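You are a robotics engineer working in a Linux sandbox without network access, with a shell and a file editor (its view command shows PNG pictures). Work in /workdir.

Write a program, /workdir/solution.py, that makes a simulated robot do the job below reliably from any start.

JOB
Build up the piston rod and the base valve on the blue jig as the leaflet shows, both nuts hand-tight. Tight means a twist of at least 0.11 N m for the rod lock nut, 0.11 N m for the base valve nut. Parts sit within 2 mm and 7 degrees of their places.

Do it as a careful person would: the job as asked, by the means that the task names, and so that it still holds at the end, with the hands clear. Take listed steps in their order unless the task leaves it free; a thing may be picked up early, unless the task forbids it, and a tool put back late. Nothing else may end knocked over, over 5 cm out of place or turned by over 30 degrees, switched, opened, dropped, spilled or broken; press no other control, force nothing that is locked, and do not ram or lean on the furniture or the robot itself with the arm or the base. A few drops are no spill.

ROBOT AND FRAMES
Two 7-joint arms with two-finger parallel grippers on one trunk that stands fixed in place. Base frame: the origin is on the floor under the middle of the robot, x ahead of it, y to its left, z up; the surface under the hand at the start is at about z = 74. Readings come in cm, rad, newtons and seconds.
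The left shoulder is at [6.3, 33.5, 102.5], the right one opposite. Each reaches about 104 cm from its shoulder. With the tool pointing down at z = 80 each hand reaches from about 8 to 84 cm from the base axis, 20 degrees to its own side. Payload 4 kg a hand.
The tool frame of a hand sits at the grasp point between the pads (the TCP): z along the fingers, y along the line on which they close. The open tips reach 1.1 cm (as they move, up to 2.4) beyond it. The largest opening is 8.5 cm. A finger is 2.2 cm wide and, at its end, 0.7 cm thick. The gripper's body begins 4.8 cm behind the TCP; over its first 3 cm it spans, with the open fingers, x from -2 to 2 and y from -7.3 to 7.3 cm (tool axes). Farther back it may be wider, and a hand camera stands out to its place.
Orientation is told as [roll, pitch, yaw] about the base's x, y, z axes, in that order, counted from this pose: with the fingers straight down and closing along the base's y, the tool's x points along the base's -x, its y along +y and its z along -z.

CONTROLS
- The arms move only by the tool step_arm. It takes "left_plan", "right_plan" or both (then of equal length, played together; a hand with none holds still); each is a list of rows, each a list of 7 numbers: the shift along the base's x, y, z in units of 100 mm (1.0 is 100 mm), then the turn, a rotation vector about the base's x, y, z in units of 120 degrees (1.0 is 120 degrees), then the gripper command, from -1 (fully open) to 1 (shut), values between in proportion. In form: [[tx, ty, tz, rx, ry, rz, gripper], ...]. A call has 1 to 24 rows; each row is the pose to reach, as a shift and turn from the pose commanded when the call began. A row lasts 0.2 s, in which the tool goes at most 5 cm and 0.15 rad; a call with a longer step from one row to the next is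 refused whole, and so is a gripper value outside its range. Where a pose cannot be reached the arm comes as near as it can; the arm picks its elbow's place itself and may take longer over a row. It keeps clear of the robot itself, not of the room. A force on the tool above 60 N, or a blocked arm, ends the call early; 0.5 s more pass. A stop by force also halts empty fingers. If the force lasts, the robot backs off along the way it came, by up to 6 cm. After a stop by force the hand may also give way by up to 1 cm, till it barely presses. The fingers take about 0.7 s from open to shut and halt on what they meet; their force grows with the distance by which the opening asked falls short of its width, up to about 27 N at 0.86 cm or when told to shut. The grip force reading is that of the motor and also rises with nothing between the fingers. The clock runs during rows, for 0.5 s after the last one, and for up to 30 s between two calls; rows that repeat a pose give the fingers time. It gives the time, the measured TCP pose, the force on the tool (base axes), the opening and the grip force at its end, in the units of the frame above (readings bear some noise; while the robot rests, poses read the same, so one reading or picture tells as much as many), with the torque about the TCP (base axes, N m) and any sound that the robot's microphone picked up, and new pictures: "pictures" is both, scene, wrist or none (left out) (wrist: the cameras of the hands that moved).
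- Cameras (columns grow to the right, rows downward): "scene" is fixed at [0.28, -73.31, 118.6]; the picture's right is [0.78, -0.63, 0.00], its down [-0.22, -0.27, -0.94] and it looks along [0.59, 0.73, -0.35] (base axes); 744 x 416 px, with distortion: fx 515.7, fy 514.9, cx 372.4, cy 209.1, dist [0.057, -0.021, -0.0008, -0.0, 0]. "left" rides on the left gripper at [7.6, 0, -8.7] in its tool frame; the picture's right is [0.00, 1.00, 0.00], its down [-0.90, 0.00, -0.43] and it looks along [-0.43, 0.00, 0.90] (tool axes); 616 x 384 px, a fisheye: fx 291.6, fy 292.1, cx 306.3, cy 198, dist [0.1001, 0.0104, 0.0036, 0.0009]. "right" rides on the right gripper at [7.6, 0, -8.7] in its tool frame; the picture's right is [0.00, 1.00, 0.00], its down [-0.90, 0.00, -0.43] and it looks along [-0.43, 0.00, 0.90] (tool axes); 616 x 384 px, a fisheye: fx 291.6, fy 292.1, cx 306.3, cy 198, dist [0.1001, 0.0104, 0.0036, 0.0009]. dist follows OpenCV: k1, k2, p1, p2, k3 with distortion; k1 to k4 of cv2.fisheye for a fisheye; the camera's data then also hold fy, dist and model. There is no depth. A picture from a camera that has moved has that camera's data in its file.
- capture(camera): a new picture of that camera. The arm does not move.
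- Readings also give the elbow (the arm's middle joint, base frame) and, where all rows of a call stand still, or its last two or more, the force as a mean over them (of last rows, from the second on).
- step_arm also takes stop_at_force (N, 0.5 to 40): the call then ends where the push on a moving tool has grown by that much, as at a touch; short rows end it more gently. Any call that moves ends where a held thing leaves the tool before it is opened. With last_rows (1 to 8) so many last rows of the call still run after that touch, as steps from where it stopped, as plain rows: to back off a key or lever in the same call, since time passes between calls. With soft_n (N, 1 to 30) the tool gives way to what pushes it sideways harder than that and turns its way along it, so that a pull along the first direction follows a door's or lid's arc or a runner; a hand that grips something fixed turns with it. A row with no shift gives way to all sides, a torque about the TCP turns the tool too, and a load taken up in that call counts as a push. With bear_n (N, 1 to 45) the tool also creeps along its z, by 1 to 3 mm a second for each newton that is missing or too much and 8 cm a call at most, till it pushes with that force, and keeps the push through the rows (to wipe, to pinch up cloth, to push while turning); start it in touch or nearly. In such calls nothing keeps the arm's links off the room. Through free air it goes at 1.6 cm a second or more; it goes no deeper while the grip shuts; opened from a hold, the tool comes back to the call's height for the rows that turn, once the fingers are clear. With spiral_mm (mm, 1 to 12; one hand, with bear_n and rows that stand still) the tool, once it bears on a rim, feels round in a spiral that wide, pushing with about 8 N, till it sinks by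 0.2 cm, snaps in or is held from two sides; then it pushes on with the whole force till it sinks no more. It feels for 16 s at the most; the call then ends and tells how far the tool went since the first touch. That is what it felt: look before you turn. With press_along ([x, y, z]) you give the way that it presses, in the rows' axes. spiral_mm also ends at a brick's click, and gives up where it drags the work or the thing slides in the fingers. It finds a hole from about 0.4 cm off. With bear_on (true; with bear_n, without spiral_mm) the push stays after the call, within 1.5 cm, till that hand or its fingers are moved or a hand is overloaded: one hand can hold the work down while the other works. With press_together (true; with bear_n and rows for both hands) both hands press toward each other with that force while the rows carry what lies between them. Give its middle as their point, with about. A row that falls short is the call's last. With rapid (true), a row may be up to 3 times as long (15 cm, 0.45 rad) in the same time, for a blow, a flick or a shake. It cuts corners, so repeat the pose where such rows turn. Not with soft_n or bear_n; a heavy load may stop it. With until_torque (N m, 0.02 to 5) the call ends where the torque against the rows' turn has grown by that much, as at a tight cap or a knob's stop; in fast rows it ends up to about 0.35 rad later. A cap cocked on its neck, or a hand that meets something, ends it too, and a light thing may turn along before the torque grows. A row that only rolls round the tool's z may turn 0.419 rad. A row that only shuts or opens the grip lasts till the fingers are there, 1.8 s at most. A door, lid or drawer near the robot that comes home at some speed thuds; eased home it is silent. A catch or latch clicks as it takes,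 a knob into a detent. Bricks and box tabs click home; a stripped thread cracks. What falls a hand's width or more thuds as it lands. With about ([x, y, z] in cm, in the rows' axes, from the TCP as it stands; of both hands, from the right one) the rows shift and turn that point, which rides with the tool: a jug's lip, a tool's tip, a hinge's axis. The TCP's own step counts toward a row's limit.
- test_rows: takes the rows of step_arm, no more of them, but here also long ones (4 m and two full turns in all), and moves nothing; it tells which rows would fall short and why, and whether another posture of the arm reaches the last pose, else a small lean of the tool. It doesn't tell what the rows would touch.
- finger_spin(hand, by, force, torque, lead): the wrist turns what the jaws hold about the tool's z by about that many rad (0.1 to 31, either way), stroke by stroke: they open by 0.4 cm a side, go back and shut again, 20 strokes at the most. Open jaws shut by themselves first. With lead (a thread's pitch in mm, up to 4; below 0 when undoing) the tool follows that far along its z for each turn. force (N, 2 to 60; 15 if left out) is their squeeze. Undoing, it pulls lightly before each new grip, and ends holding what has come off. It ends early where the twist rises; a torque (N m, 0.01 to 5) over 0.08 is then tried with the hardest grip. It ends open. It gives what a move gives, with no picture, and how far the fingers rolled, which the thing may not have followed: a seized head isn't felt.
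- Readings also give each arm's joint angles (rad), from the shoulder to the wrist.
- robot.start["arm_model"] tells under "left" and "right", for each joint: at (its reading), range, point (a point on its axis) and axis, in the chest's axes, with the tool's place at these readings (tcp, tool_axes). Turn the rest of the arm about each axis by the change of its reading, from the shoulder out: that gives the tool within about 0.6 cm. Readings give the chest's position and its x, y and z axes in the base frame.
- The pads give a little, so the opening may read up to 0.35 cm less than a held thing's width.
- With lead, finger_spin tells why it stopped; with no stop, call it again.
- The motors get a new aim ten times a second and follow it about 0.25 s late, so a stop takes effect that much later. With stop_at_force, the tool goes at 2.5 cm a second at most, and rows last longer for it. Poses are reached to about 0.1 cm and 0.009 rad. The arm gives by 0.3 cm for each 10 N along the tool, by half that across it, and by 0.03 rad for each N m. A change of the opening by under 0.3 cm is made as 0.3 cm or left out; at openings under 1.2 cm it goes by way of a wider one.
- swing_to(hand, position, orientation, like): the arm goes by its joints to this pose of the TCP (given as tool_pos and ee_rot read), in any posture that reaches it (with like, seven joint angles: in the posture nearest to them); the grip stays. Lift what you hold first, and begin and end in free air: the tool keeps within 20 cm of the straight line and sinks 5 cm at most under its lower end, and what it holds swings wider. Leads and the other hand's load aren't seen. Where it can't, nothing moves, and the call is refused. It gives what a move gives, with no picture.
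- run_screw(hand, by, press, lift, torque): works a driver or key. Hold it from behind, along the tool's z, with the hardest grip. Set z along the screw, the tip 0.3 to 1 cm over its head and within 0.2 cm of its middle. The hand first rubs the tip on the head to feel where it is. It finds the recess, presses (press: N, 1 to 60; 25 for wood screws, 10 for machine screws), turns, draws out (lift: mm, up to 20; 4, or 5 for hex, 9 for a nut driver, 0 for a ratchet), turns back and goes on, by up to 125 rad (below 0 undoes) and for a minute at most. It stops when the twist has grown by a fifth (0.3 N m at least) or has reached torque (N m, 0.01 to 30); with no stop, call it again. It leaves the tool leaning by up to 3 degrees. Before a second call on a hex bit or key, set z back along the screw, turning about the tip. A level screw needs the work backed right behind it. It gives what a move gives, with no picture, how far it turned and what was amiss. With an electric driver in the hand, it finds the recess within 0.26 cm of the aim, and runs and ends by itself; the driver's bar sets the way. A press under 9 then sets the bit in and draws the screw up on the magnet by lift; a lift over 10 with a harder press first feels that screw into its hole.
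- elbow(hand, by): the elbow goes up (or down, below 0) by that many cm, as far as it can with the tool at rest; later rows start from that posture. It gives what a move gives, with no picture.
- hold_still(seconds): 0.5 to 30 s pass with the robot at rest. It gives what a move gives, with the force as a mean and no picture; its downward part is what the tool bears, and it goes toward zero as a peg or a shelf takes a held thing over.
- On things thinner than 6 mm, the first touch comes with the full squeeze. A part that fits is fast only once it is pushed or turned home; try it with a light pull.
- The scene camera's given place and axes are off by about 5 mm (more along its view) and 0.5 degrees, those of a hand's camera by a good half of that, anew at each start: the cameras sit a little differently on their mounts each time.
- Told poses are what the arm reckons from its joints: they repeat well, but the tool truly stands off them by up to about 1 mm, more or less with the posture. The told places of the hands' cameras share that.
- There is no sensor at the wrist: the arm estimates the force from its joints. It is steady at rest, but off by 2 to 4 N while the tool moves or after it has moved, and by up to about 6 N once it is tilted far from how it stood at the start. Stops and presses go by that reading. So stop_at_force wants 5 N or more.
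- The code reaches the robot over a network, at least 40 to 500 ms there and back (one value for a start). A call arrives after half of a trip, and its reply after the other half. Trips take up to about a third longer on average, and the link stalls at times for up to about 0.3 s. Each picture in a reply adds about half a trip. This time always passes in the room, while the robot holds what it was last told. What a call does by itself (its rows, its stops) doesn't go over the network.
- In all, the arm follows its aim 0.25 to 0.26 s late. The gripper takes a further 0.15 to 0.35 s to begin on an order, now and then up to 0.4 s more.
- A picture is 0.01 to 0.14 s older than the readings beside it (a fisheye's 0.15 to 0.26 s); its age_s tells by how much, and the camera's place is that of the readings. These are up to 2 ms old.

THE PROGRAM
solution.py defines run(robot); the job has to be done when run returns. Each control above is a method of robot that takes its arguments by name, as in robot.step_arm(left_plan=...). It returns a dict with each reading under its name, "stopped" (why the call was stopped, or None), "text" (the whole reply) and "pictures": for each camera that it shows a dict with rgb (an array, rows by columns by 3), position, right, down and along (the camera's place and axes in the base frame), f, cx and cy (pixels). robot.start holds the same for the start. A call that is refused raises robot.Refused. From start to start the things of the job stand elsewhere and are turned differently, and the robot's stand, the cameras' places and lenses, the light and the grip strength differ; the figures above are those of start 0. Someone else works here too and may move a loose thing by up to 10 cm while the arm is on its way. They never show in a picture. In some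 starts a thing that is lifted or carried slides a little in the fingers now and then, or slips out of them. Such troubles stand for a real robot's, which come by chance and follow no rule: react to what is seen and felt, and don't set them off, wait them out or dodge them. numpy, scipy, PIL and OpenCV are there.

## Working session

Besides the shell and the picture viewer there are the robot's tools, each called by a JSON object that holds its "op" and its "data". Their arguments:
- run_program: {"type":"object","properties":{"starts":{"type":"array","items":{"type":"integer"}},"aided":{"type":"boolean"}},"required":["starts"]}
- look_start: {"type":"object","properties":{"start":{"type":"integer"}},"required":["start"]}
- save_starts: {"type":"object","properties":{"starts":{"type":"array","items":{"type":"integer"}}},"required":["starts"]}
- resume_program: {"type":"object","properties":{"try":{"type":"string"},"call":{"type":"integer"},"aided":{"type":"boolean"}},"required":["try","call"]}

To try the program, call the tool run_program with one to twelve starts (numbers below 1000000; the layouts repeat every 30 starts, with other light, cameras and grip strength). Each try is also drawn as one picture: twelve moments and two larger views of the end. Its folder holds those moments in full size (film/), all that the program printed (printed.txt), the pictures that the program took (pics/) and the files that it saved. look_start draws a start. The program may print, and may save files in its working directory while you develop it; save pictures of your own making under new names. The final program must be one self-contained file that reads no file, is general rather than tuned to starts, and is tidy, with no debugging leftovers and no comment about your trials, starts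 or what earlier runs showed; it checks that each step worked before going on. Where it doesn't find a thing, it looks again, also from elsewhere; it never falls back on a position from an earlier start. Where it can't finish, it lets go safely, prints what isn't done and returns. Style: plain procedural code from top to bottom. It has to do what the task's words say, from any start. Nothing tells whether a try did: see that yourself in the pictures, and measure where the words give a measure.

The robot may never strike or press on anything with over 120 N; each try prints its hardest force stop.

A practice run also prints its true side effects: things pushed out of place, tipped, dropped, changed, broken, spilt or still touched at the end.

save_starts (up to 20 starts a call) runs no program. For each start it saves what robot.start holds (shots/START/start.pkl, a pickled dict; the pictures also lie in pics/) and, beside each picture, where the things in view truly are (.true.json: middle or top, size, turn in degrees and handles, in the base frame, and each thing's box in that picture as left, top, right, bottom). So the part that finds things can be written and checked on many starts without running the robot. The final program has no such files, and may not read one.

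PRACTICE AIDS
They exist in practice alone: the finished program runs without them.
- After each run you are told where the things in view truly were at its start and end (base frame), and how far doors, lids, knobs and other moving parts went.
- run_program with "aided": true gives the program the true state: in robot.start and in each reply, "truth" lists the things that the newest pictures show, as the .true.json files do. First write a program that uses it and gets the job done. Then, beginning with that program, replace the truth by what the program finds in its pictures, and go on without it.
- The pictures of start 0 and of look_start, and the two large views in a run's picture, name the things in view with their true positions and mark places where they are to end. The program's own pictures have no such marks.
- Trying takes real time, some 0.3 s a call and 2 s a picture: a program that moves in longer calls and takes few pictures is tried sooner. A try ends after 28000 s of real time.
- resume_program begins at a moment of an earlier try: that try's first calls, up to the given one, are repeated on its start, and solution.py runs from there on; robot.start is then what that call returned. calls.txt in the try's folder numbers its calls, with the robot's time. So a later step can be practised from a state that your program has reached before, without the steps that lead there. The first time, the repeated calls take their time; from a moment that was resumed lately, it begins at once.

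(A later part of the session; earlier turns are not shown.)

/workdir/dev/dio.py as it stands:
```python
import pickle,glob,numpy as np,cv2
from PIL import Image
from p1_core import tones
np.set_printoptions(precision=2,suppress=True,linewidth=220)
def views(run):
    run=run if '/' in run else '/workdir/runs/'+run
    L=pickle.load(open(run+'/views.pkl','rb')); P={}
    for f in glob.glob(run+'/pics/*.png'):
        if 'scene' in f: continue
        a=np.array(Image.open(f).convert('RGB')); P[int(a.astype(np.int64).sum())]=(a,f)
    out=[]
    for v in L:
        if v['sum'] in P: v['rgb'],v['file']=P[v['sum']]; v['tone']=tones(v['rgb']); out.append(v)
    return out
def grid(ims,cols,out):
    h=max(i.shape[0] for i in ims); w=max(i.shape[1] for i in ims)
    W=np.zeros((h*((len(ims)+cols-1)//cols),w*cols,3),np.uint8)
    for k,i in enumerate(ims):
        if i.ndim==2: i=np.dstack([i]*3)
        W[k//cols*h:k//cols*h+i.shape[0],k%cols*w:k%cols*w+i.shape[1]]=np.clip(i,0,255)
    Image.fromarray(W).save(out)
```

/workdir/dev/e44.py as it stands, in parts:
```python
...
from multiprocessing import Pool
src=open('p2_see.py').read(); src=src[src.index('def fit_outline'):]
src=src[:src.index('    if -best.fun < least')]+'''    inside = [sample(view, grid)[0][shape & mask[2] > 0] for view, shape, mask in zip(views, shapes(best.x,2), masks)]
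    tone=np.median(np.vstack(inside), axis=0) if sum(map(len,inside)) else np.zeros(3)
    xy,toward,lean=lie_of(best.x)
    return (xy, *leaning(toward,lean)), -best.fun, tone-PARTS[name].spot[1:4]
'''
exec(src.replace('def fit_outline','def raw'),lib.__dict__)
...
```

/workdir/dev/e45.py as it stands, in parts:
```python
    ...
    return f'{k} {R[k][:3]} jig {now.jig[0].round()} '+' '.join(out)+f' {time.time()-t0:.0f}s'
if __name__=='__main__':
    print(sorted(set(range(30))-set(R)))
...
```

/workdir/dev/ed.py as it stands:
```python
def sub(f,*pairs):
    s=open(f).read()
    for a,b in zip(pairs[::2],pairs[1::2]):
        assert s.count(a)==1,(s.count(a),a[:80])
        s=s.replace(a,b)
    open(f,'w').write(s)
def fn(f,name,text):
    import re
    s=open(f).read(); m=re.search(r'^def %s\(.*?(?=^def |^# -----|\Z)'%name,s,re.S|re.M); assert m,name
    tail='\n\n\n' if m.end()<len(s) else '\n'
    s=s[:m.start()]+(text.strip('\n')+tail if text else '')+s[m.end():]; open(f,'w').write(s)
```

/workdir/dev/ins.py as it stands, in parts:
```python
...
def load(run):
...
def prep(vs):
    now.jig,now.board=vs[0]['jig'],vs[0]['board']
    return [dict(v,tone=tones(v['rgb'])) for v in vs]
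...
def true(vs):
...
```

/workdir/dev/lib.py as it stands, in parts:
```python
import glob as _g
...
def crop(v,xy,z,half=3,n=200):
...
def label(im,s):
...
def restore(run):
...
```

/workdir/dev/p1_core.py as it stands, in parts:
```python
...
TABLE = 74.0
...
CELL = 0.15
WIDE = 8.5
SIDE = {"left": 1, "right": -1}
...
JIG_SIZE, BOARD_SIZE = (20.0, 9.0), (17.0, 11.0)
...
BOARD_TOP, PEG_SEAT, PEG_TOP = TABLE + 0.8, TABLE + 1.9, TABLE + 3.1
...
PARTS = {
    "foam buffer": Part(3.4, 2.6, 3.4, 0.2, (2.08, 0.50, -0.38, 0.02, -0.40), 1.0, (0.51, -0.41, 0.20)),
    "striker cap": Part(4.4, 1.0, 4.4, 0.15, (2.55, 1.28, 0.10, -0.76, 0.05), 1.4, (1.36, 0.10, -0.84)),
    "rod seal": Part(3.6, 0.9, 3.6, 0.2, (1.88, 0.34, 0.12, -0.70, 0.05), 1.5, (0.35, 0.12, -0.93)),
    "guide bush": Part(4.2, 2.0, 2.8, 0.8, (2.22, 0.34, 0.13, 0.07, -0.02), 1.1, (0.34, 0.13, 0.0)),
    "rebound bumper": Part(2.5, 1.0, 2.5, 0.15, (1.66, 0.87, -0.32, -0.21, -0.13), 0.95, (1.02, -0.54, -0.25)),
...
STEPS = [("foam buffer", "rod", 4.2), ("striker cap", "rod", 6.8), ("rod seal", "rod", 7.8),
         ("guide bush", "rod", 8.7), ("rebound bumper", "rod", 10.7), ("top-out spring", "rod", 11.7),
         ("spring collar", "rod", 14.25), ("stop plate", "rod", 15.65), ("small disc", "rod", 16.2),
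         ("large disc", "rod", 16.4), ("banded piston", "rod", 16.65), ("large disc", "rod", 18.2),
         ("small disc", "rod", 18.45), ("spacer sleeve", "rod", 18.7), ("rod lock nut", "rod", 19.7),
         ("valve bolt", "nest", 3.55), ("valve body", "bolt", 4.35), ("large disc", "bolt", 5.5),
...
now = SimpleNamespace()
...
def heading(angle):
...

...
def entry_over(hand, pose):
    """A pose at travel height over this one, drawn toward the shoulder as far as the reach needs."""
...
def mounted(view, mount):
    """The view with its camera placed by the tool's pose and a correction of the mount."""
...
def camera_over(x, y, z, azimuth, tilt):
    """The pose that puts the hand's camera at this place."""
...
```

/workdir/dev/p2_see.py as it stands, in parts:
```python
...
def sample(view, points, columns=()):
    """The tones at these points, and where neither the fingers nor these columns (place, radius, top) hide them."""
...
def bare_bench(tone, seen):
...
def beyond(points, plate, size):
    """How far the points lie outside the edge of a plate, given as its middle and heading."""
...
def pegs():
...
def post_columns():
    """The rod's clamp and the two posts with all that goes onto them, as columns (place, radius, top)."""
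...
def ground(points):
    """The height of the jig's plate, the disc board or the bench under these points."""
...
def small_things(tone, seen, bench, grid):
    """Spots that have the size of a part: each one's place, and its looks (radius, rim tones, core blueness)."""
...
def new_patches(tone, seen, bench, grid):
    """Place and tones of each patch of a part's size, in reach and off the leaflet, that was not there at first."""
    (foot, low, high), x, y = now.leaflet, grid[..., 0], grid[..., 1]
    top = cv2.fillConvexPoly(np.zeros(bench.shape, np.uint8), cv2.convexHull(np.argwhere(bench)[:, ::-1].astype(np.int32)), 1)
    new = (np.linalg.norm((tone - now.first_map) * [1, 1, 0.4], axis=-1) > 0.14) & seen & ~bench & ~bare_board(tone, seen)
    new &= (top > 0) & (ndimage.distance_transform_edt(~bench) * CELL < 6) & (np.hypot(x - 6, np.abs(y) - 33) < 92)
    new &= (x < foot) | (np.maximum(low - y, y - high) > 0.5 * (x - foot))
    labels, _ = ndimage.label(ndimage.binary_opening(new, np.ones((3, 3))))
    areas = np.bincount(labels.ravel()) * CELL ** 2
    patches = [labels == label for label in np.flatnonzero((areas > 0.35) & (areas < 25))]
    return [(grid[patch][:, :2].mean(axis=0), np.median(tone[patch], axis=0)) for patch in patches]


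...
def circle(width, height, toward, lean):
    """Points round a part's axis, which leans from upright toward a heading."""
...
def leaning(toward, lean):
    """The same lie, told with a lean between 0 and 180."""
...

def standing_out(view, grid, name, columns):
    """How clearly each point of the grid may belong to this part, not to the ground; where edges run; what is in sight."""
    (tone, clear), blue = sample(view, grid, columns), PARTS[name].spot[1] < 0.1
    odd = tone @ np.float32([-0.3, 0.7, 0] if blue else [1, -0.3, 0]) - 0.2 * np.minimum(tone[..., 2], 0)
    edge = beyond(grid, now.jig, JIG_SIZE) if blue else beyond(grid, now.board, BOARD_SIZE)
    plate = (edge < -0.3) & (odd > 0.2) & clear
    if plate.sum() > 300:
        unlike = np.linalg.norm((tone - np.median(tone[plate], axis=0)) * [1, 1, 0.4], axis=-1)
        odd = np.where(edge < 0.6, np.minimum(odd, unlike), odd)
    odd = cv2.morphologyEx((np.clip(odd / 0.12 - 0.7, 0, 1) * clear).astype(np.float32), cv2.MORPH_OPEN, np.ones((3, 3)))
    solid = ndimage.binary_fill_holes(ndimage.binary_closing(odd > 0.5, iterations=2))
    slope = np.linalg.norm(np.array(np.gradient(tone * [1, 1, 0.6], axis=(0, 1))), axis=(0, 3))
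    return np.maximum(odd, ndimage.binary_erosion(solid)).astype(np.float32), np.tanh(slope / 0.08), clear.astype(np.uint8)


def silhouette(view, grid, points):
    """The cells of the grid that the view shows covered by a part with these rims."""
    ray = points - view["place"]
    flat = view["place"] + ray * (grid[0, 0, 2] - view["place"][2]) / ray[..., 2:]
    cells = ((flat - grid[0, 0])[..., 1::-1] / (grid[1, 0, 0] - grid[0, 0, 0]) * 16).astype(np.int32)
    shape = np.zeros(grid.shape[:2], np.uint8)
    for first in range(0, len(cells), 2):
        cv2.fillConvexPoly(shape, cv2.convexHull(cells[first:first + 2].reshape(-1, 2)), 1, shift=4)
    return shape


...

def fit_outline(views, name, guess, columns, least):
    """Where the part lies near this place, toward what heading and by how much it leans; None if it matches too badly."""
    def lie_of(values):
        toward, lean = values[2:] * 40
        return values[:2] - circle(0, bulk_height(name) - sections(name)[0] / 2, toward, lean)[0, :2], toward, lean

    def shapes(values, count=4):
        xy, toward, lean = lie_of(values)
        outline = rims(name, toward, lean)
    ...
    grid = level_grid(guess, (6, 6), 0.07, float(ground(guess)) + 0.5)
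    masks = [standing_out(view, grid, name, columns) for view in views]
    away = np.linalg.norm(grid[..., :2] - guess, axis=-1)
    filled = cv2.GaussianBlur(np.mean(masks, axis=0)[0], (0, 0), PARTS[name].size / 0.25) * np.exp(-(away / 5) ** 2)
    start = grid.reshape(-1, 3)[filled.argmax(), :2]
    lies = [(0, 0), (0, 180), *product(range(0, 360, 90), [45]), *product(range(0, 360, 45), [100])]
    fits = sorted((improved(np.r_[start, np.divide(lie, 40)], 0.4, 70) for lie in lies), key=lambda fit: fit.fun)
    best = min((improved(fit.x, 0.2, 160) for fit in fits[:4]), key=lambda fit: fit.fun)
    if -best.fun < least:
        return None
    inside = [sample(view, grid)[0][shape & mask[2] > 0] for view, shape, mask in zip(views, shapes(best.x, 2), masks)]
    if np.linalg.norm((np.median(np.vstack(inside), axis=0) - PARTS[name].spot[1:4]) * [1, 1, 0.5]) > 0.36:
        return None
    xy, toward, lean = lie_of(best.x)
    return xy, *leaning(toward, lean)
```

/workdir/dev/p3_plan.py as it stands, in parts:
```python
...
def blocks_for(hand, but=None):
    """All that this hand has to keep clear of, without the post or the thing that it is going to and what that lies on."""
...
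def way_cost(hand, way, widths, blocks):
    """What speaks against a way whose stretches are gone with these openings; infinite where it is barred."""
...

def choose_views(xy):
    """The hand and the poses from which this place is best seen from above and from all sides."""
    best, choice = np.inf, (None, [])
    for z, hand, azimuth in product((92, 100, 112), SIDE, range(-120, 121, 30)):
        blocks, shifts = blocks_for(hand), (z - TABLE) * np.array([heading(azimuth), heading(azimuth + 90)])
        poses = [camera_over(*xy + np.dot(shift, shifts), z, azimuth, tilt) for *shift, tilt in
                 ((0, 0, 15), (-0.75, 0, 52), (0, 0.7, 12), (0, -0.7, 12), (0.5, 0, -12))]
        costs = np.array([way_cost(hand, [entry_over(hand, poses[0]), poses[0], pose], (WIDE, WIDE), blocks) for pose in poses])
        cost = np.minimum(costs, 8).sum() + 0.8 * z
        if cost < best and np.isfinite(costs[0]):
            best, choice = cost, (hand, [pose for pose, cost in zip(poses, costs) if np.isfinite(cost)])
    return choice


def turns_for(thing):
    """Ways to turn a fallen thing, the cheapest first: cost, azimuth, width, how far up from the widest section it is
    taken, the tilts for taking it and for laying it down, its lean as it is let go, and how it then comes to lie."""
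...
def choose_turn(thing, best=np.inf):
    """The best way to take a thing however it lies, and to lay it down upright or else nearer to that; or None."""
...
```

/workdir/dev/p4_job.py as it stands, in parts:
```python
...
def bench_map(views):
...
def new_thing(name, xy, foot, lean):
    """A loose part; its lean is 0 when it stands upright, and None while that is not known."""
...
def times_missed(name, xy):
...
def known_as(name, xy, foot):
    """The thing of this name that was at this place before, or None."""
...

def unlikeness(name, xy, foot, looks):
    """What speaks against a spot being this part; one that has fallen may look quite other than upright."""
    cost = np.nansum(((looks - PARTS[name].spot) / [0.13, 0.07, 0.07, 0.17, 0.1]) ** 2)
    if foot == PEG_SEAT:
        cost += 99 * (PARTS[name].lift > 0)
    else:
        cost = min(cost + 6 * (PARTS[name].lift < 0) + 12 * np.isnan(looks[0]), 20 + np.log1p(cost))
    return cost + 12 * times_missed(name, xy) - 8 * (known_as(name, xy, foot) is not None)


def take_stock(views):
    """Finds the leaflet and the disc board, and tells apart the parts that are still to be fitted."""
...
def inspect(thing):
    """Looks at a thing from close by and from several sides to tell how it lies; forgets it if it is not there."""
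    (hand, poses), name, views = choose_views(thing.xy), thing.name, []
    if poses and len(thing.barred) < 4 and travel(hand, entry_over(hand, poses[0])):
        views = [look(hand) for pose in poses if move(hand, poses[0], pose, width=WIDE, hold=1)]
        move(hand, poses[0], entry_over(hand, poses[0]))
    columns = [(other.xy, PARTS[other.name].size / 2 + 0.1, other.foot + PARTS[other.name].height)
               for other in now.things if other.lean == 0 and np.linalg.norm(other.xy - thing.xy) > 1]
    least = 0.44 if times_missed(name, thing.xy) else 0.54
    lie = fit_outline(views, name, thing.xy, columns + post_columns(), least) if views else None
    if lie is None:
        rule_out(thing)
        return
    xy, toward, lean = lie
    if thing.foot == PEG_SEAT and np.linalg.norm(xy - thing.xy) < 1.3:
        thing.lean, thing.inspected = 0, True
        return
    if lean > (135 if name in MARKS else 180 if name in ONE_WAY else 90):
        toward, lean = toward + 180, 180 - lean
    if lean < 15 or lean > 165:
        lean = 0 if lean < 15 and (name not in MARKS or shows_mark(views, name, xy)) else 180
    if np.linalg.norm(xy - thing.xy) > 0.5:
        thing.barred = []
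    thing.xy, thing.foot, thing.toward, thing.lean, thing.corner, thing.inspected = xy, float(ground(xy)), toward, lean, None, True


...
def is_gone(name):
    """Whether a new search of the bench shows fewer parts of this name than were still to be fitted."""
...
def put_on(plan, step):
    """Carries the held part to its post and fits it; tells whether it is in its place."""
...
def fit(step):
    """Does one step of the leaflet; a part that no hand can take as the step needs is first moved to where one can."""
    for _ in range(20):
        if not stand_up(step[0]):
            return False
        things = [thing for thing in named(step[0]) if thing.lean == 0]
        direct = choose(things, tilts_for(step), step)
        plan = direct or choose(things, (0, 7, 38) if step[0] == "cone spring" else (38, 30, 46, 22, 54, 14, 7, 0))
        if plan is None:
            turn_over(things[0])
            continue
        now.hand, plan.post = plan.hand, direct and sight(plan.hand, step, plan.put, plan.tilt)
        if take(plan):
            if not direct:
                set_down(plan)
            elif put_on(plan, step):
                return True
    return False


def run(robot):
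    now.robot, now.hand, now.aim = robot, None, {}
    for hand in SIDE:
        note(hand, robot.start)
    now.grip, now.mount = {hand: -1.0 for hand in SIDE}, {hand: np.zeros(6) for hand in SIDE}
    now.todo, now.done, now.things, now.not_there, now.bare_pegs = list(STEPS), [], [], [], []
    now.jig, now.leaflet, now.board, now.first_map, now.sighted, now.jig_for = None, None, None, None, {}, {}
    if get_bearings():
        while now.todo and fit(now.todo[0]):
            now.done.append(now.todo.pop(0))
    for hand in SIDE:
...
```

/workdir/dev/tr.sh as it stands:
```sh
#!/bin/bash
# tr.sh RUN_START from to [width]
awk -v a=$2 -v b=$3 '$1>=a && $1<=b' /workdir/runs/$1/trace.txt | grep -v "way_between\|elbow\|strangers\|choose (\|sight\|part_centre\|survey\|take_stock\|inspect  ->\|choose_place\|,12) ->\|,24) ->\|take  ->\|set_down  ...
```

View /workdir/runs/036_start303/film.png

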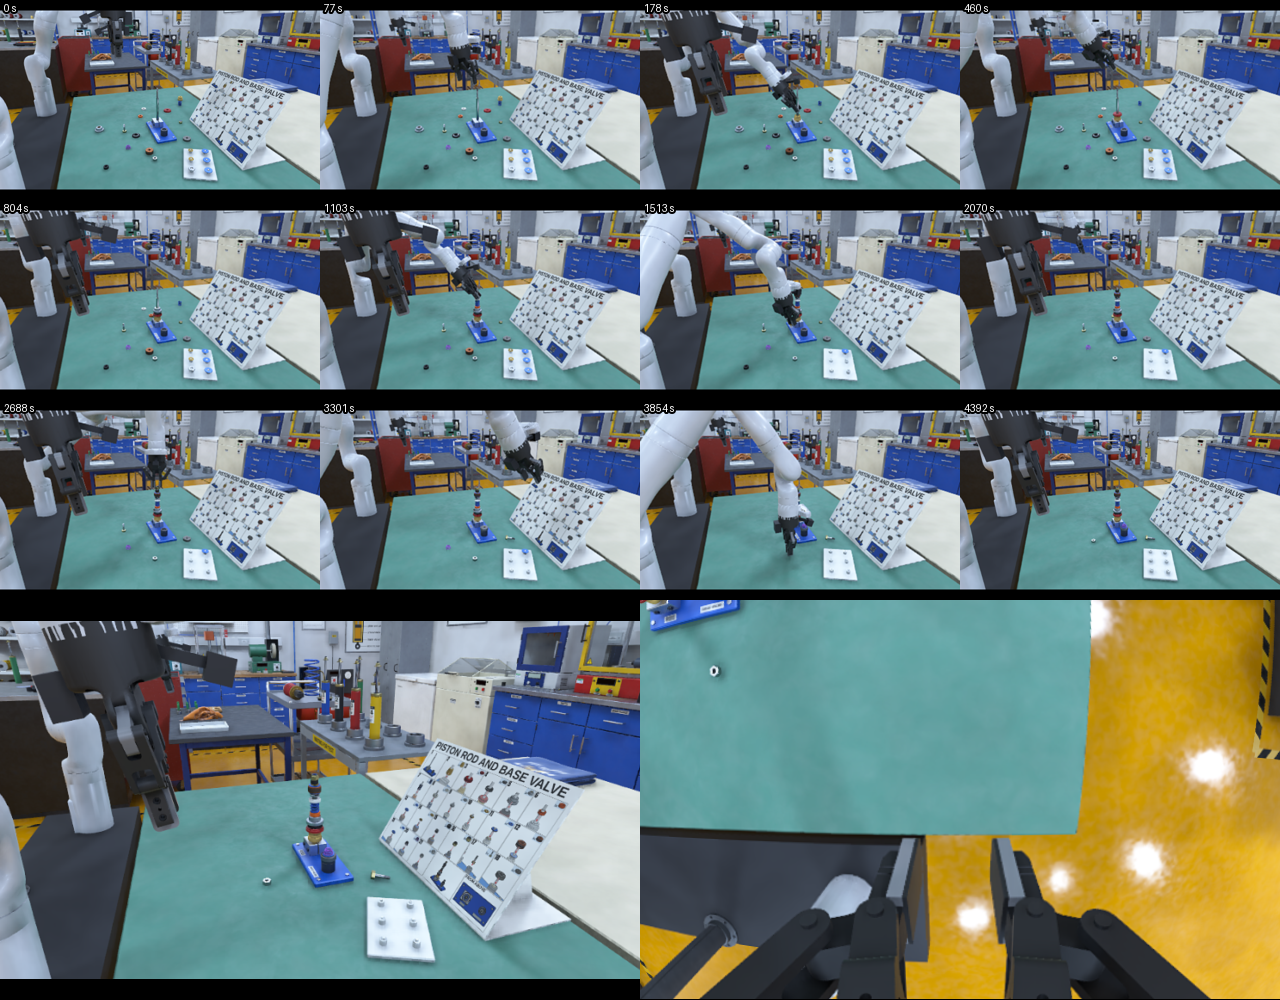

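```bash
cd /workdir/dev; ./tr.sh 036_start303 1310 1432 200 | grep -v "holds\|carry\|>fit" | cut -c1-220 | head -40; cat > pv.py <<'E'
# pv.py RUN_startN lo hi [tagfilter] : wrist pictures (centre crops) of a call range
from lib import *
V=[v for v in views(sys.argv[1]) if int(sys.argv[2])<=v['call']<=int(sys.argv[3]) and (len(sys.argv)<5 or v['tag'] in sys.argv[4].split(','))]
mgrid([label(v['rgb'][20:300,150:460].copy(),f"{v['call']} {v['tag']}") for v in V],4,'/tmp/a.png'); print(len(V))
E
python pv.py 036_start303 1320 1435 put_on,take,sight,offset_in_hand,inspect
```

```text
1311 3020.0 fit_outline (,valve bolt,[46.99 -6.05],(([ 43. -15.99],1.12,75.20),([ 51.29 -27.01],1.05,74.85),([ 68.87 -17.72],1.90,75.10),([ 70.74 -30.37],1.45,76.10),([59.99 -2.48],3.00,78.20),([59.99
1311 3020.0 truth 
1311 3020.0 >take (<valve bolt [46.93 -6.02] right t38 70/50 >)
1314 3035.3 corner_heading (view,(46.93,-6.11,74.70),0.92) -> -17.77
1320 3050.2 >take (<valve bolt [46.93 -6.11] right t38 72/30 >)
1324 3059.7 >grasp (<valve bolt [46.94 -6.12] right t38 72/30 >,[46.75 -6.73 82.11 72.23 38. ],[46.75 -6.73 77.61 72.23 38. ])
1330 3071.6 grasp -> True
1330 3071.6 >put_on (<valve bolt [46.94 -6.12] right t38 72/30 >,(valve bolt,nest,3.55))
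1332 3075.6 offset_in_hand (<valve bolt [46.94 -6.12] right t38 72/30 >) -> [-0.08 0. ]
1333 3077.8 >thread_on (<valve bolt [46.94 -6.12] right t38 72/30 >,(valve bolt,nest,3.55))
1336 3083.5 ease_past (<valve bolt [46.94 -6.12] right t38 72/30 >,78.15,77.55,True) -> True
1337 3084.5 thread_on -> True
1340 3089.4 face_share (view,valve bolt,[ 59.95 -12.51],77.55) -> 0.81
1341 3093.1 put_on -> True
1341 3093.1 fit -> True
1344 3100.5 >take (<valve body [ 68.87 -17.72] right t30 0/20 >)
1348 3107.9 face_share (view,valve body,[ 68.8 -17.71],74.00) -> 1.00
1348 3107.9 >grasp (<valve body [ 68.8 -17.71] right t30 0/20 >,[ 68.36 -17.71 82.06 0. 30. ],[ 68.36 -17.71 76.71 0. 30. ])
1354 3120.6 grasp -> True
1354 3120.6 >put_on (<valve body [ 68.8 -17.71] right t30 0/20 >,(valve body,bolt,4.35))
1356 3124.3 offset_in_hand (<valve body [ 68.8 -17.71] right t30 0/20 >) -> [0.03 0.05]
1359 3129.2 DROP valve body over [ 59.85 -13.17 85.13 20.03 30.08]
1366 3141.8 face_share (view,valve body,[ 59.97 -12.51],78.35) -> 0.35
1395 3200.5 stock cone spring[ 43. -15.99] base valve nut[ 51.29 -27.01] valve body[ 67.32 -21.35]None large disc[ 70.74 -30.37] board ([ 65.9 -34.35],66) leaflet (78.20,-42.45,0.30)
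1395 3200.5 >inspect (<valve body [ 67.32 -21.35] foot 74.0 lean None to 0>)
1407 3230.5 fit_outline (,valve body,[ 67.32 -21.35],(([ 43. -15.99],1.12,75.20),([ 51.29 -27.01],1.05,74.85),([ 70.74 -30.37],1.45,76.10),([59.99 -2.48],3.00,78.20),([59.99 -2.48],2.00,94.50),([ 60.0
1407 3230.5 truth valve body [67.3, -21.3, 74.5] yaw -128.0 tilt 0
1407 3230.5 put_on -> False
1412 3244.8 >take (<valve body [ 67.25 -21.34] right t38 70/0 >)
1416 3258.2 >grasp (<valve body [ 67.26 -21.37] right t38 70/0 >,[ 67.07 -21.9 82. 70. 38. ],[ 67.07 -21.9 76.65 70. 38. ])
1422 3271.2 grasp -> True
1422 3271.2 >put_on (<valve body [ 67.26 -21.37] right t38 70/0 >,(valve body,bolt,4.35))
1424 3276.8 offset_in_hand (<valve body [ 67.26 -21.37] right t38 70/0 >) -> [0. 0.03]
1425 3278.9 >thread_on (<valve body [ 67.26 -21.37] right t38 70/0 >,(valve body,bolt,4.35))
1428 3284.7 ease_past (<valve body [ 67.26 -21.37] right t38 70/0 >,81.65,78.60,False) -> True
1429 3286.8 thread_on -> True
1432 3291.7 face_share (view,valve body,[ 59.97 -12.51],78.35) -> 0.96
18
```

View /tmp/a.png

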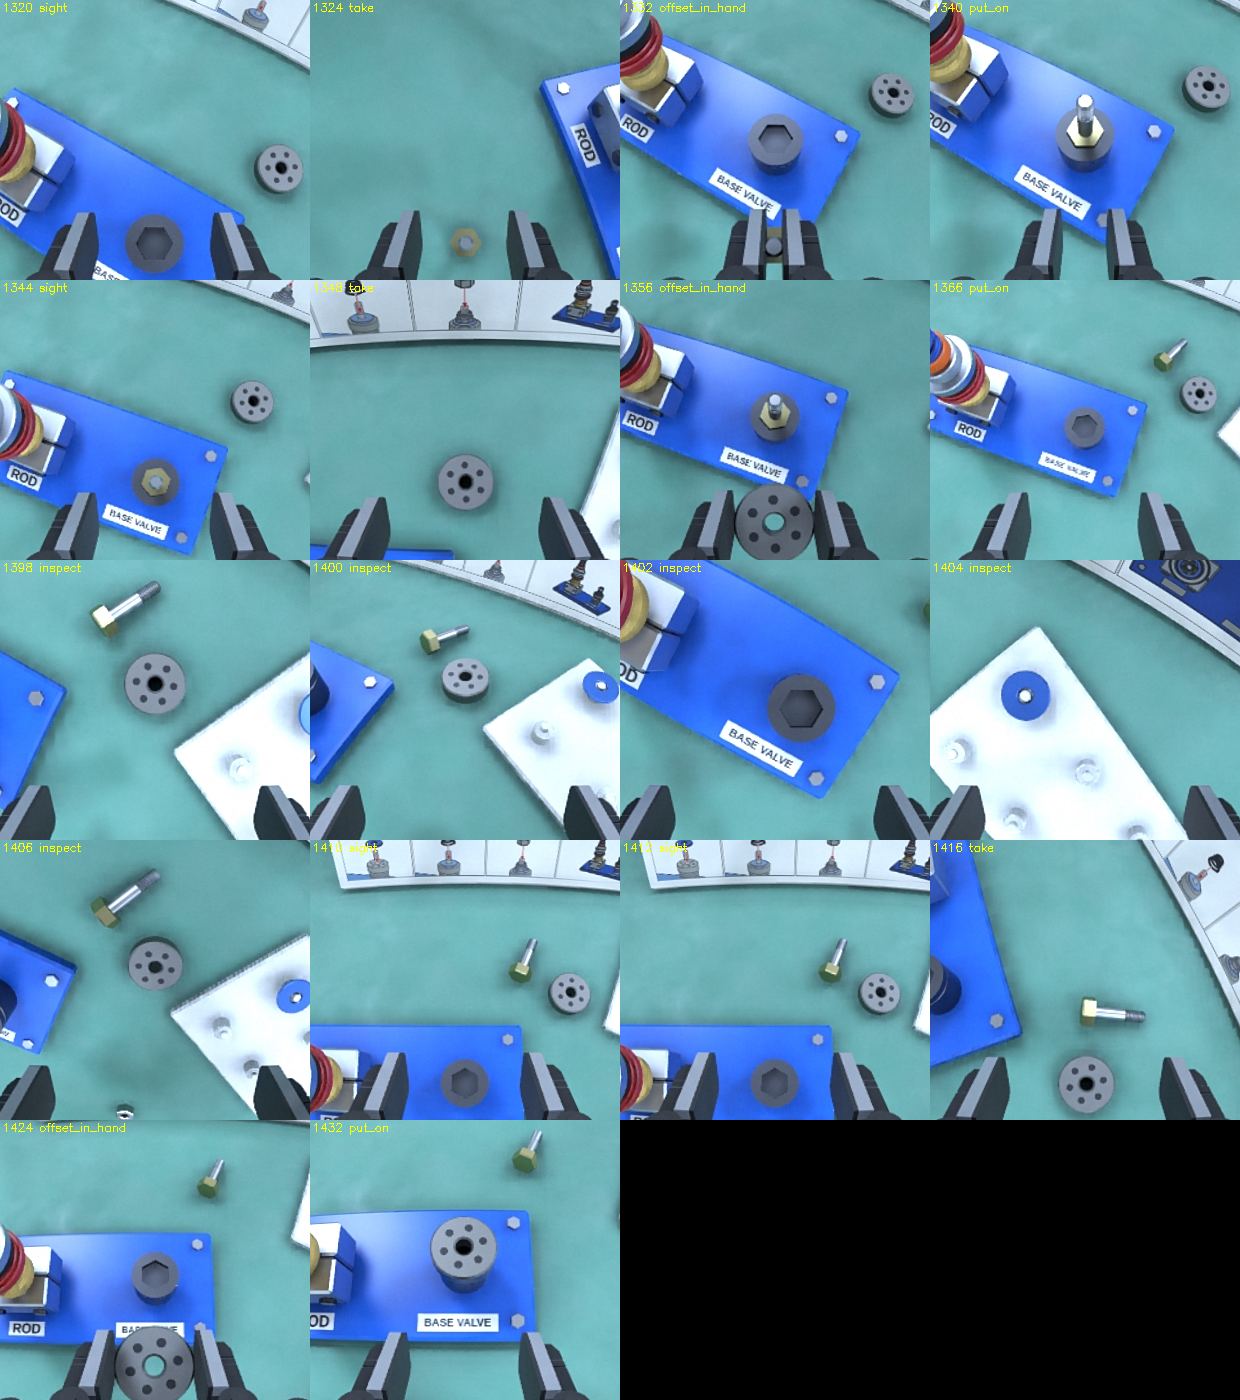

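```bash
cd /workdir/dev; cat > sv.py <<'E'
# sv.py RUN_startN:call:name ... : the first survey that ends after this call, with its spots and their costs for the name
from lib import *
def surveys(run):
    V=views(run); S=[v for v in V if v['tag']=='survey']; return V,[S[i:i+12] for i in range(0,len(S),12)]
def setup(run,call):
    V,S=surveys(run); restore(run); now.mount=V[-1]['mount']; now.not_there=[]; now.bare_pegs=[]; now.things=[]; now.first_map=None; now.leaflet=None
    take_stock(S[0]); s=next(s for s in S if s[-1]['call']>call); i=STEPS.index(s[0]['step']); now.done=STEPS[:i]; now.todo=STEPS[i:]
    return [mounted(v,now.mount[v['hand']]) for v in s]
def rgb(t): return np.clip(np.exp(np.dstack([t[...,2]+t[...,0]-.4,t[...,2],t[...,2]+t[...,1]-.1]))*130,0,255).astype(np.uint8)
if __name__=='__main__':
  ims=[]
  for a in sys.argv[1:]:
    run,call,name=a.split(':'); vs=setup(run,int(call)); tone,seen,grid=bench_map(vs); bench=bare_bench(tone,seen); im=np.ascontiguousarray(rgb(tone)[::-1,::-1])
    px=lambda xy:(int((70-xy[1])/CELL),int((104-xy[0])/CELL)); o=[]
    sp=small_things(tone,seen,bench,grid)
    for xy,l in sp: cv2.circle(im,px(xy),17,(255,255,0),1)
    for xy,t in new_patches(tone,seen,bench,grid):
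        if all(np.linalg.norm(xy-x)>l[0]+.5 for x,l in sp): cv2.circle(im,px(xy),14,(255,0,255),1); o.append(f'{xy.round()}{unlikeness(name,xy,float(ground(xy)),np.r_[np.nan,t,np.nan]):.1f}')
    print(a,' '.join(o)); ims.append(cv2.resize(label(im,a),None,fx=.68,fy=.68,interpolation=cv2.INTER_AREA))
  mgrid(ims,2,'/tmp/a.png')
E
python sv.py "036_start302:262:top-out spring" "036_start304:460:stop plate" "036_start317:680:small disc" "036_start301:420:spring collar" "036_start303:790:rod lock nut" "036_start329:671:spacer sleeve"
```

```text
036_start302:262:top-out spring 
036_start304:460:stop plate [ 62. -15.]18.0
036_start317:680:small disc 
036_start301:420:spring collar 
036_start303:790:rod lock nut [ 60. -37.]22.7 [ 61. -38.]22.5
036_start329:671:spacer sleeve 
```

View /tmp/a.png

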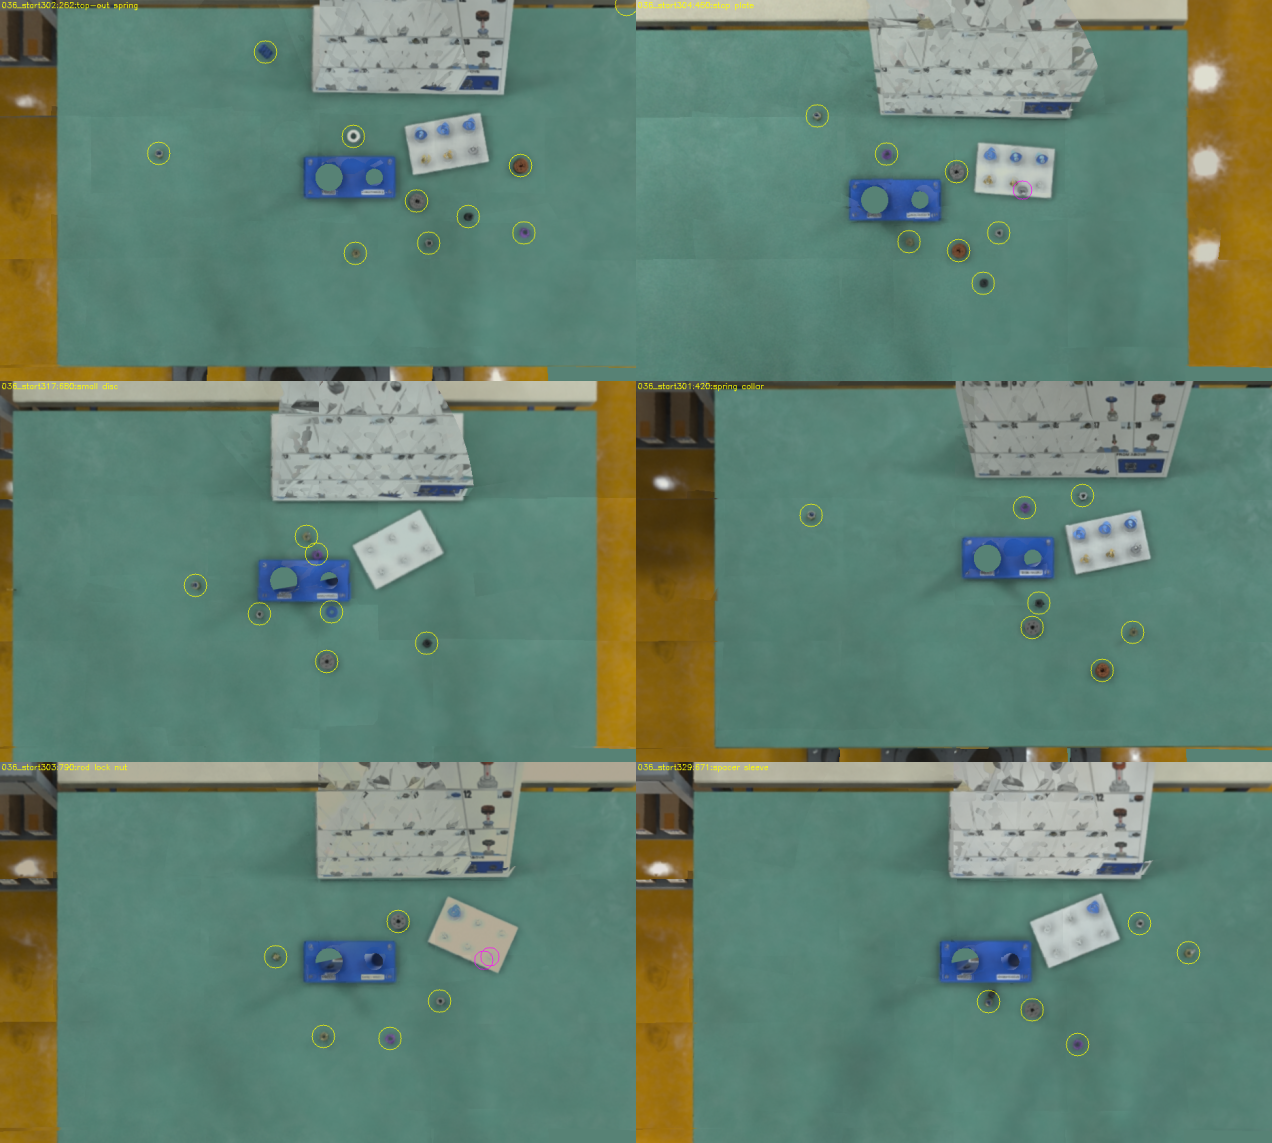

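```bash
cd /workdir/dev; ./tr.sh 036_start296 935 1010 250 | grep -v "holds\|carry\|stock" | head -14; ./tr.sh 036_start302 262 330 200 | grep -v "holds\|carry\|stock"| head; ./tr.sh 036_start317 620 670 220 | grep -v "holds\|carry\|stock" | head -24;  python ins.py 036 296:900:1200 304:460:700 317:70:130 317:620:680 328:52:130 329:671:800
```

```text
 964 1855.5 put_on -> False
 964 1855.5 >inspect (<valve bolt [54.11 -8.77] foot 74.0 lean None to 0>)
 976 1884.0 fit_outline (,valve bolt,[54.11 -8.77],(([ 42.32 -13.61],1.12,75.20),([ 50.79 -46.61],1.90,75.10),([ 51.16 -22.67],1.05,74.85),([ 71.12 -31.8 ],1.45,76.10),([60.02 -2.49],3.00,78.20),([60.02 -2.49],2.00,94.50),([ 60.03 -12.49],1.90,81.65)
 976 1884.0 truth 
 976 1884.0 choose_turn (<valve bolt [53.73 -9.19] foot 74.0 lean 98.81 to 74>) -> <turn valve bolt left grip [ 52.98 -7.23 76.57 -15.89 12. ] -> t12 w4.1 pt [0.85 0. 2.06] rest 0.83>
 978 1898.6 >grasp ([ 52.98 -7.23 81.57 -15.89 12. ],[ 52.98 -7.23 76.57 -15.89 12. ])
 985 1911.9 grasp -> False
 985 1911.9 >inspect (<valve bolt [53.73 -9.19] foot 74.0 lean None to 74>)
 999 1939.5 fit_outline (,valve bolt,[53.73 -9.19],(([ 42.32 -13.61],1.12,75.20),([ 50.79 -46.61],1.90,75.10),([ 51.16 -22.67],1.05,74.85),([ 71.12 -31.8 ],1.45,76.10),([60.02 -2.49],3.00,78.20),([60.02 -2.49],2.00,94.50),([ 60.03 -12.49],1.90,81.65)
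 999 1939.5 truth 
 999 1939.5 choose_turn (<valve bolt [54.09 -8.57] foot 74.0 lean 98.76 to 71>) -> None
 262 577.8 put_on -> True
 262 577.8 fit -> True
 262 577.8 >fit ((top-out spring,rod,11.70))
 262 577.8 >take (<top-out spring [92.97 8.08] left t38 -30/-30 >)
 265 588.6 face_share (view,top-out spring,[92.74 8.19],74.00) -> 1.00
 265 588.6 >grasp (<top-out spring [92.74 8.19] left t38 -30/-30 >,[ 92.2 8.5 82.09 -30. 38. ],[ 92.2 8.5 76.89 -30. 38. ])
 271 600.3 grasp -> True
 271 600.3 >put_on (<top-out spring [92.74 8.19] left t38 -30/-30 >,(top-out spring,rod,11.70))
 303 655.7 put_on -> False
 303 655.7 >inspect (<top-out spring [92.52 11.43] foot 74.0 lean None to 0>)
 620 1331.5 put_on -> True
 620 1331.5 fit -> True
 620 1331.5 >fit ((small disc,rod,18.45))
 620 1331.5 >inspect (<small disc [57.57 -1.47] foot 75.2 lean None to 0>)
 633 1362.4 fit_outline (,small disc,[57.57 -1.47],(([42.12 -2.07],1.90,75.10),([ 46.15 -24.11],1.00,75.00),([52.54 12.91],1.05,74.85),([58.98 26.93],1.05,75.20),([65.78 0.14],1.12,75.20),([69.74 2.47],1.05,78.10),([60.0
 633 1362.4 truth small valve disc [57.4, -1.7, 75.3] yaw -55.0 tilt 0
 636 1374.4 >take (<small disc [57.46 -1.77] left t46 -20/-30 >)
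 640 1383.5 >grasp (<small disc [57.43 -1.76] left t46 -20/-30 >,[ 56.51 -1.43 81.98 -20. 46. ],[ 56.51 -1.43 77.68 -20. 46. ])
 643 1392.7 lower! left want [ 56.51 -1.43 77.28 -20. 46. ] at [ 56.5 -1.39 77.64 -20.03 46.01] F [0.1, -1.7, 1.2] w 2.86 g 0.0 stopped in row 20 (left hand): the force on the tool changed by as muc
 646 1397.8 move! left want [ 56.51 -1.43 81.98 -20. 46. ] at [ 56.45 -1.37 81.96 -20.03 45.89] F [0.4, -2.0, -0.3] w 0.88 stopped in row 2 (left hand): the held thing left the tool; the commanded pose is now the measure
 646 1397.8 grasp -> False
 647 1399.9 >inspect (<small disc [57.43 -1.76] foot 75.2 lean None to 118>)
 659 1424.0 fit_outline (,small disc,[57.43 -1.76],(([42.12 -2.07],1.90,75.10),([ 46.15 -24.11],1.00,75.00),([52.54 12.91],1.05,74.85),([58.98 26.93],1.05,75.20),([65.78 0.14],1.12,75.20),([69.74 2.47],1.05,78.10),([60.0
 659 1424.0 truth 
142 15
```

View /tmp/a.png

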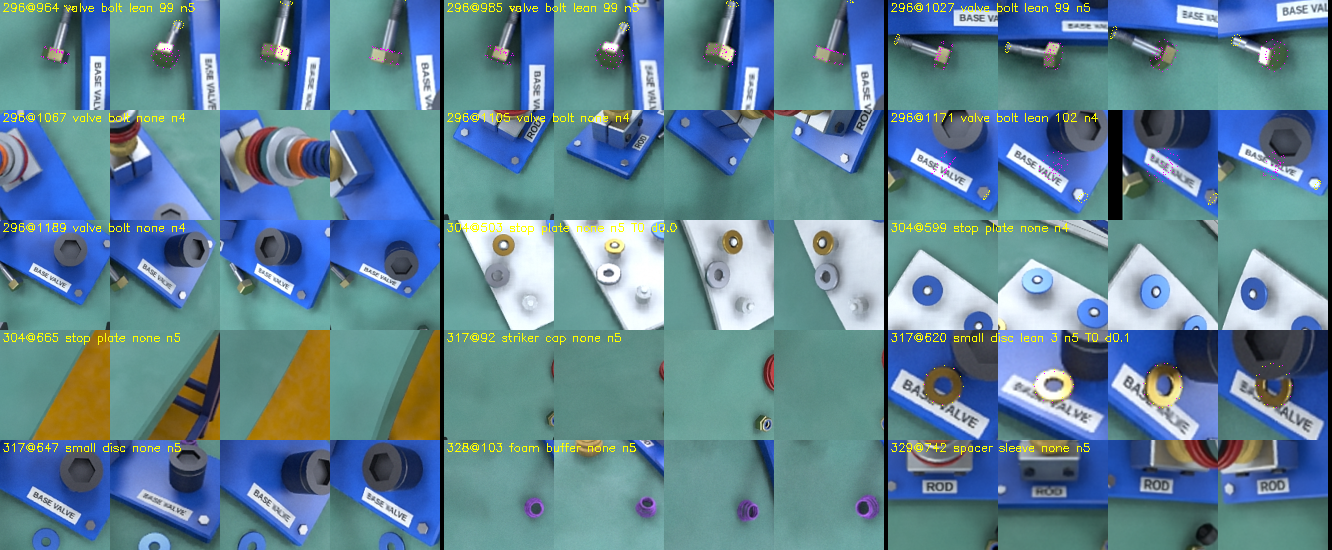

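```bash
cd /workdir/dev; cat > /tmp/ed1.py <<'E'
import sys; sys.path.insert(0,'/workdir/dev')
from ed import *
fn('p4_job.py','unlikeness','''
def unlikeness(name, xy, foot, looks):
    """What speaks against a spot being this part; a fallen one may look quite other, and a place searched in vain comes last."""
    cost, misses = np.nansum(((looks - PARTS[name].spot) / [0.13, 0.07, 0.07, 0.17, 0.1]) ** 2), times_missed(name, xy)
    if foot == PEG_SEAT:
        return cost + 99 * (PARTS[name].lift > 0) + 12 * misses - 8 * (known_as(name, xy, foot) is not None)
    patch = np.isnan(looks[0])
    cost = min(cost + 6 * (PARTS[name].lift < 0) + 12 * patch, 18 + 4 * patch + np.log1p(cost))
    return min(cost + 12 * misses, 27 + 2 * misses + cost / 50) - 8 * (known_as(name, xy, foot) is not None)
''')
fn('p3_plan.py','choose_views','''
def choose_views(xy):
    """The hand and the poses from which this place is best seen from above and from all sides."""
    best, choice = np.inf, (None, [])
    for z, back, hand, azimuth in product((92, 100, 112), (0, 0.45), SIDE, range(-120, 121, 30)):
        blocks, shifts = blocks_for(hand), (z - TABLE) * np.array([heading(azimuth), heading(azimuth + 90)])
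        if 0.8 * z + 8 * back >= best:
            continue
        poses = [camera_over(*xy + np.dot((ahead - back, aside), shifts), z, azimuth, min(tilt + 50 * back, 56))
                 for ahead, aside, tilt in ((0, 0, 15), (-0.75, 0, 52), (0, 0.7, 12), (0, -0.7, 12), (0.5, 0, -12))]
        costs = np.array([way_cost(hand, [entry_over(hand, poses[0]), poses[0], pose], (WIDE, WIDE), blocks) for pose in poses])
        cost = np.minimum(costs, 8).sum() + 0.8 * z + 8 * back
        if cost < best and np.isfinite(costs[0]):
            best, choice = cost, (hand, [pose for pose, cost in zip(poses, costs) if np.isfinite(cost)])
    return choice
''')
sub('p4_job.py','''            elif put_on(plan, step):
                return True
    return False
''','''            elif put_on(plan, step):
                return True
            elif step[0] == "valve body" and not secure_bolt():
                break
    return False


def secure_bolt():
    """Fits the bolt again if it has been knocked out of its nest; tells whether it is in there."""
    now.todo.insert(0, now.done.pop())
    if not (is_gone("valve bolt") or fit(now.todo[0])):
        return False
    now.done.append(now.todo.pop(0))
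    return True
''')
E
python /tmp/ed1.py; cat > t4.py <<'E'
from ins import *
import lib
restore('036_start302'); now.things=[]
for xy in ((92.5,11.4),(94,30),(90,-50),(30,0),(26,30),(50,0),(80,-10),(58,66)):
    t=time.time(); h,P=choose_views(np.array(xy,float)); print(xy,h,len(P),[p.round() for p in P[:2]],'%.1fs'%(time.time()-t))
for to in (0,45,90,135):
    th=new_thing('top-out spring',np.array([92.5,11.4]),TABLE,90); th.toward=to; p=choose_turn(th); print(to,p and (p.way[2],p.lie))
src=open('p2_see.py').read(); src=src[src.index('def fit_outline'):]
src=src[:src.index('    if -best.fun < least')]+'''    inside = [sample(view, grid)[0][shape & mask[2] > 0] for view, shape, mask in zip(views, shapes(best.x,2), masks)]
    tone=np.median(np.vstack(inside), axis=0) if sum(map(len,inside)) else np.zeros(3)
    xy,toward,lean=lie_of(best.x)
    return (xy, *leaning(toward,lean)), -best.fun, tone-PARTS[name].spot[1:4],masks,shapes(best.x)
'''
exec(src.replace('def fit_outline','def raw'),lib.__dict__); ims=[]
for run in ('035','036'):
  for st,k,vs in load(run):
    name,guess,_=vs[0]['target']; now.jig,now.board=vs[0]['jig'],vs[0]['board']; t=true(vs)
    if t and beyond(np.array(t['centre']),now.board,BOARD_SIZE)<0.5 and t['centre'][2]<75.9:
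        vs=prep(vs); fit,s,dt,masks,sh=lib.raw(vs,name,guess,[c for c in vs[0]['cols'] if c[2]<78.19]+post_columns(),0); print(st,k,name,t['centre'],t['tilt'],fit[0],round(fit[2]),round(s,2),dt)
        if 'plate' in name: ims+=[np.dstack([m[0]*200,m[0]*200+m[1]*55,(s_-cv2.erode(s_,np.ones((3,3))))*255]) for m,s_ in list(zip(masks,sh))[:5]]+[np.zeros((5,5,3))]*(5-len(masks))
mgrid(ims,5,'/tmp/a.png')
E
python t4.py
```

```text
(92.5, 11.4) left 4 [array([ 85.,  16.,  80., -30.,  38.]), array([ 76.,  21.,  81., -30.,  56.])] 0.6s
(94, 30) left 4 [array([85., 30., 80.,  0., 38.]), array([75., 30., 81.,  0., 56.])] 0.6s
(90, -50) right 4 [array([ 81., -50.,  80.,   0.,  38.]), array([ 71., -50.,  81.,   0.,  56.])] 0.6s
(30, 0) left 5 [array([26., -3., 82., 30., 15.]), array([20., -6., 81., 30., 52.])] 0.4s
(26, 30) right 5 [array([22., 27., 82., 30., 15.]), array([16., 24., 81., 30., 52.])] 0.3s
(50, 0) left 5 [array([45.,  0., 82.,  0., 15.]), array([39.,  0., 81.,  0., 52.])] 0.2s
(80, -10) right 4 [array([ 72., -14.,  80.,  30.,  38.]), array([ 64., -19.,  81.,  30.,  56.])] 0.7s
(58, 66) left 5 [array([55., 62., 82., 60., 15.]), array([52., 56., 81., 60., 52.])] 0.2s
0 (array([91.06, 11.4 , 76.45,  0.  , 60.  ]), (0, np.float64(0.0)))
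45 (array([ 91.64,  12.26,  76.63, -45.  ,  52.  ]), (-90, -90))
90 (array([91.08, 11.4 , 76.44,  0.  , 60.  ]), (-90, -90))
135 (array([ 91.48,  12.42,  76.45, -45.  ,  60.  ]), (0, 0))
295 1133 large disc [61.1, -20.0, 74.9] 0 [ 61.14 -19.94] 180 0.92 [-0.04  0.01  0.05]
304 503 stop plate [62.0, -15.2, 75.0] 0 [ 63.52 -13.29] 51 0.49 [ 0.07 -0.32  0.  ]
304 797 stop plate [62.0, -15.2, 75.0] 0 [ 63.56 -13.31] 128 0.51 [ 0.07 -0.3   0.01]
```

View /tmp/a.png

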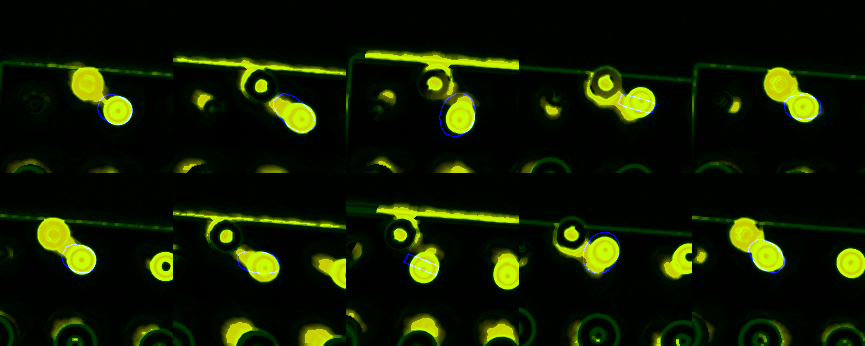

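```bash
cd /workdir/dev; cat > t4.py <<'E'
from ins import *
import lib
src0=open('p2_see.py').read(); src=src0[src0.index('def fit_outline'):]
src=src[:src.index('    if -best.fun < least')]+'''    inside = [sample(view, grid)[0][shape & mask[2] > 0] for view, shape, mask in zip(views, shapes(best.x,2), masks)]
    tone=np.median(np.vstack(inside), axis=0) if sum(map(len,inside)) else np.zeros(3)
    xy,toward,lean=lie_of(best.x)
    return (xy, *leaning(toward,lean)), -best.fun, tone-PARTS[name].spot[1:4],masks,shapes(best.x)
'''
exec(src.replace('def fit_outline','def raw'),lib.__dict__); ims=[]
so=src0[src0.index('def standing_out'):src0.index('def silhouette')]
for w in (.4,.7,1.0):
  exec(so.replace('* [1, 1, 0.4], axis=-1)',f'* [1, 1, {w}], axis=-1)'),lib.__dict__)
  for st,k,vs in load('036'):
    if (st,k) in (('304',503),('304',797)):
        name,guess,_=vs[0]['target']; t=true(vs); vs=prep(vs)
        cols=[(p,1.2,76.1) for p in pegs() if np.linalg.norm(p-[63.3,-18.8])>1]+post_columns()
        fit,s,dt,masks,sh=lib.raw(vs,name,guess,cols,0); print(w,st,k,name,t['centre'],t['tilt'],fit[0],round(fit[2]),round(s,2),dt)
        if k==503: ims+=[np.dstack([m[0]*200,m[0]*200+m[1]*55,(s_-cv2.erode(s_,np.ones((3,3))))*255]) for m,s_ in list(zip(masks,sh))[:5]]+[np.zeros((5,5,3))]*(5-len(masks)); V=vs
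ims+=[crop(v,np.array([62,-15.2]),75.3,6,172)[::-1,::-1] for v in V]
mgrid(ims,5,'/tmp/a.png')
E
python t4.py
```

```text
0.4 304 503 stop plate [62.0, -15.2, 75.0] 0 [ 61.83 -15.12] 179 0.47 [-0.02 -0.01  0.02]
0.4 304 797 stop plate [62.0, -15.2, 75.0] 0 [ 61.84 -15.11] 180 0.47 [-0.02 -0.01  0.04]
0.7 304 503 stop plate [62.0, -15.2, 75.0] 0 [ 61.81 -15.14] 0 0.44 [-0.02 -0.01  0.02]
0.7 304 797 stop plate [62.0, -15.2, 75.0] 0 [ 62.34 -14.57] 137 0.35 [-0.01 -0.02  0.1 ]
1.0 304 503 stop plate [62.0, -15.2, 75.0] 0 [ 61.8  -15.13] 1 0.41 [-0.02 -0.01  0.02]
1.0 304 797 stop plate [62.0, -15.2, 75.0] 0 [ 62.17 -14.65] 35 0.32 [-0.02 -0.02  0.03]
```

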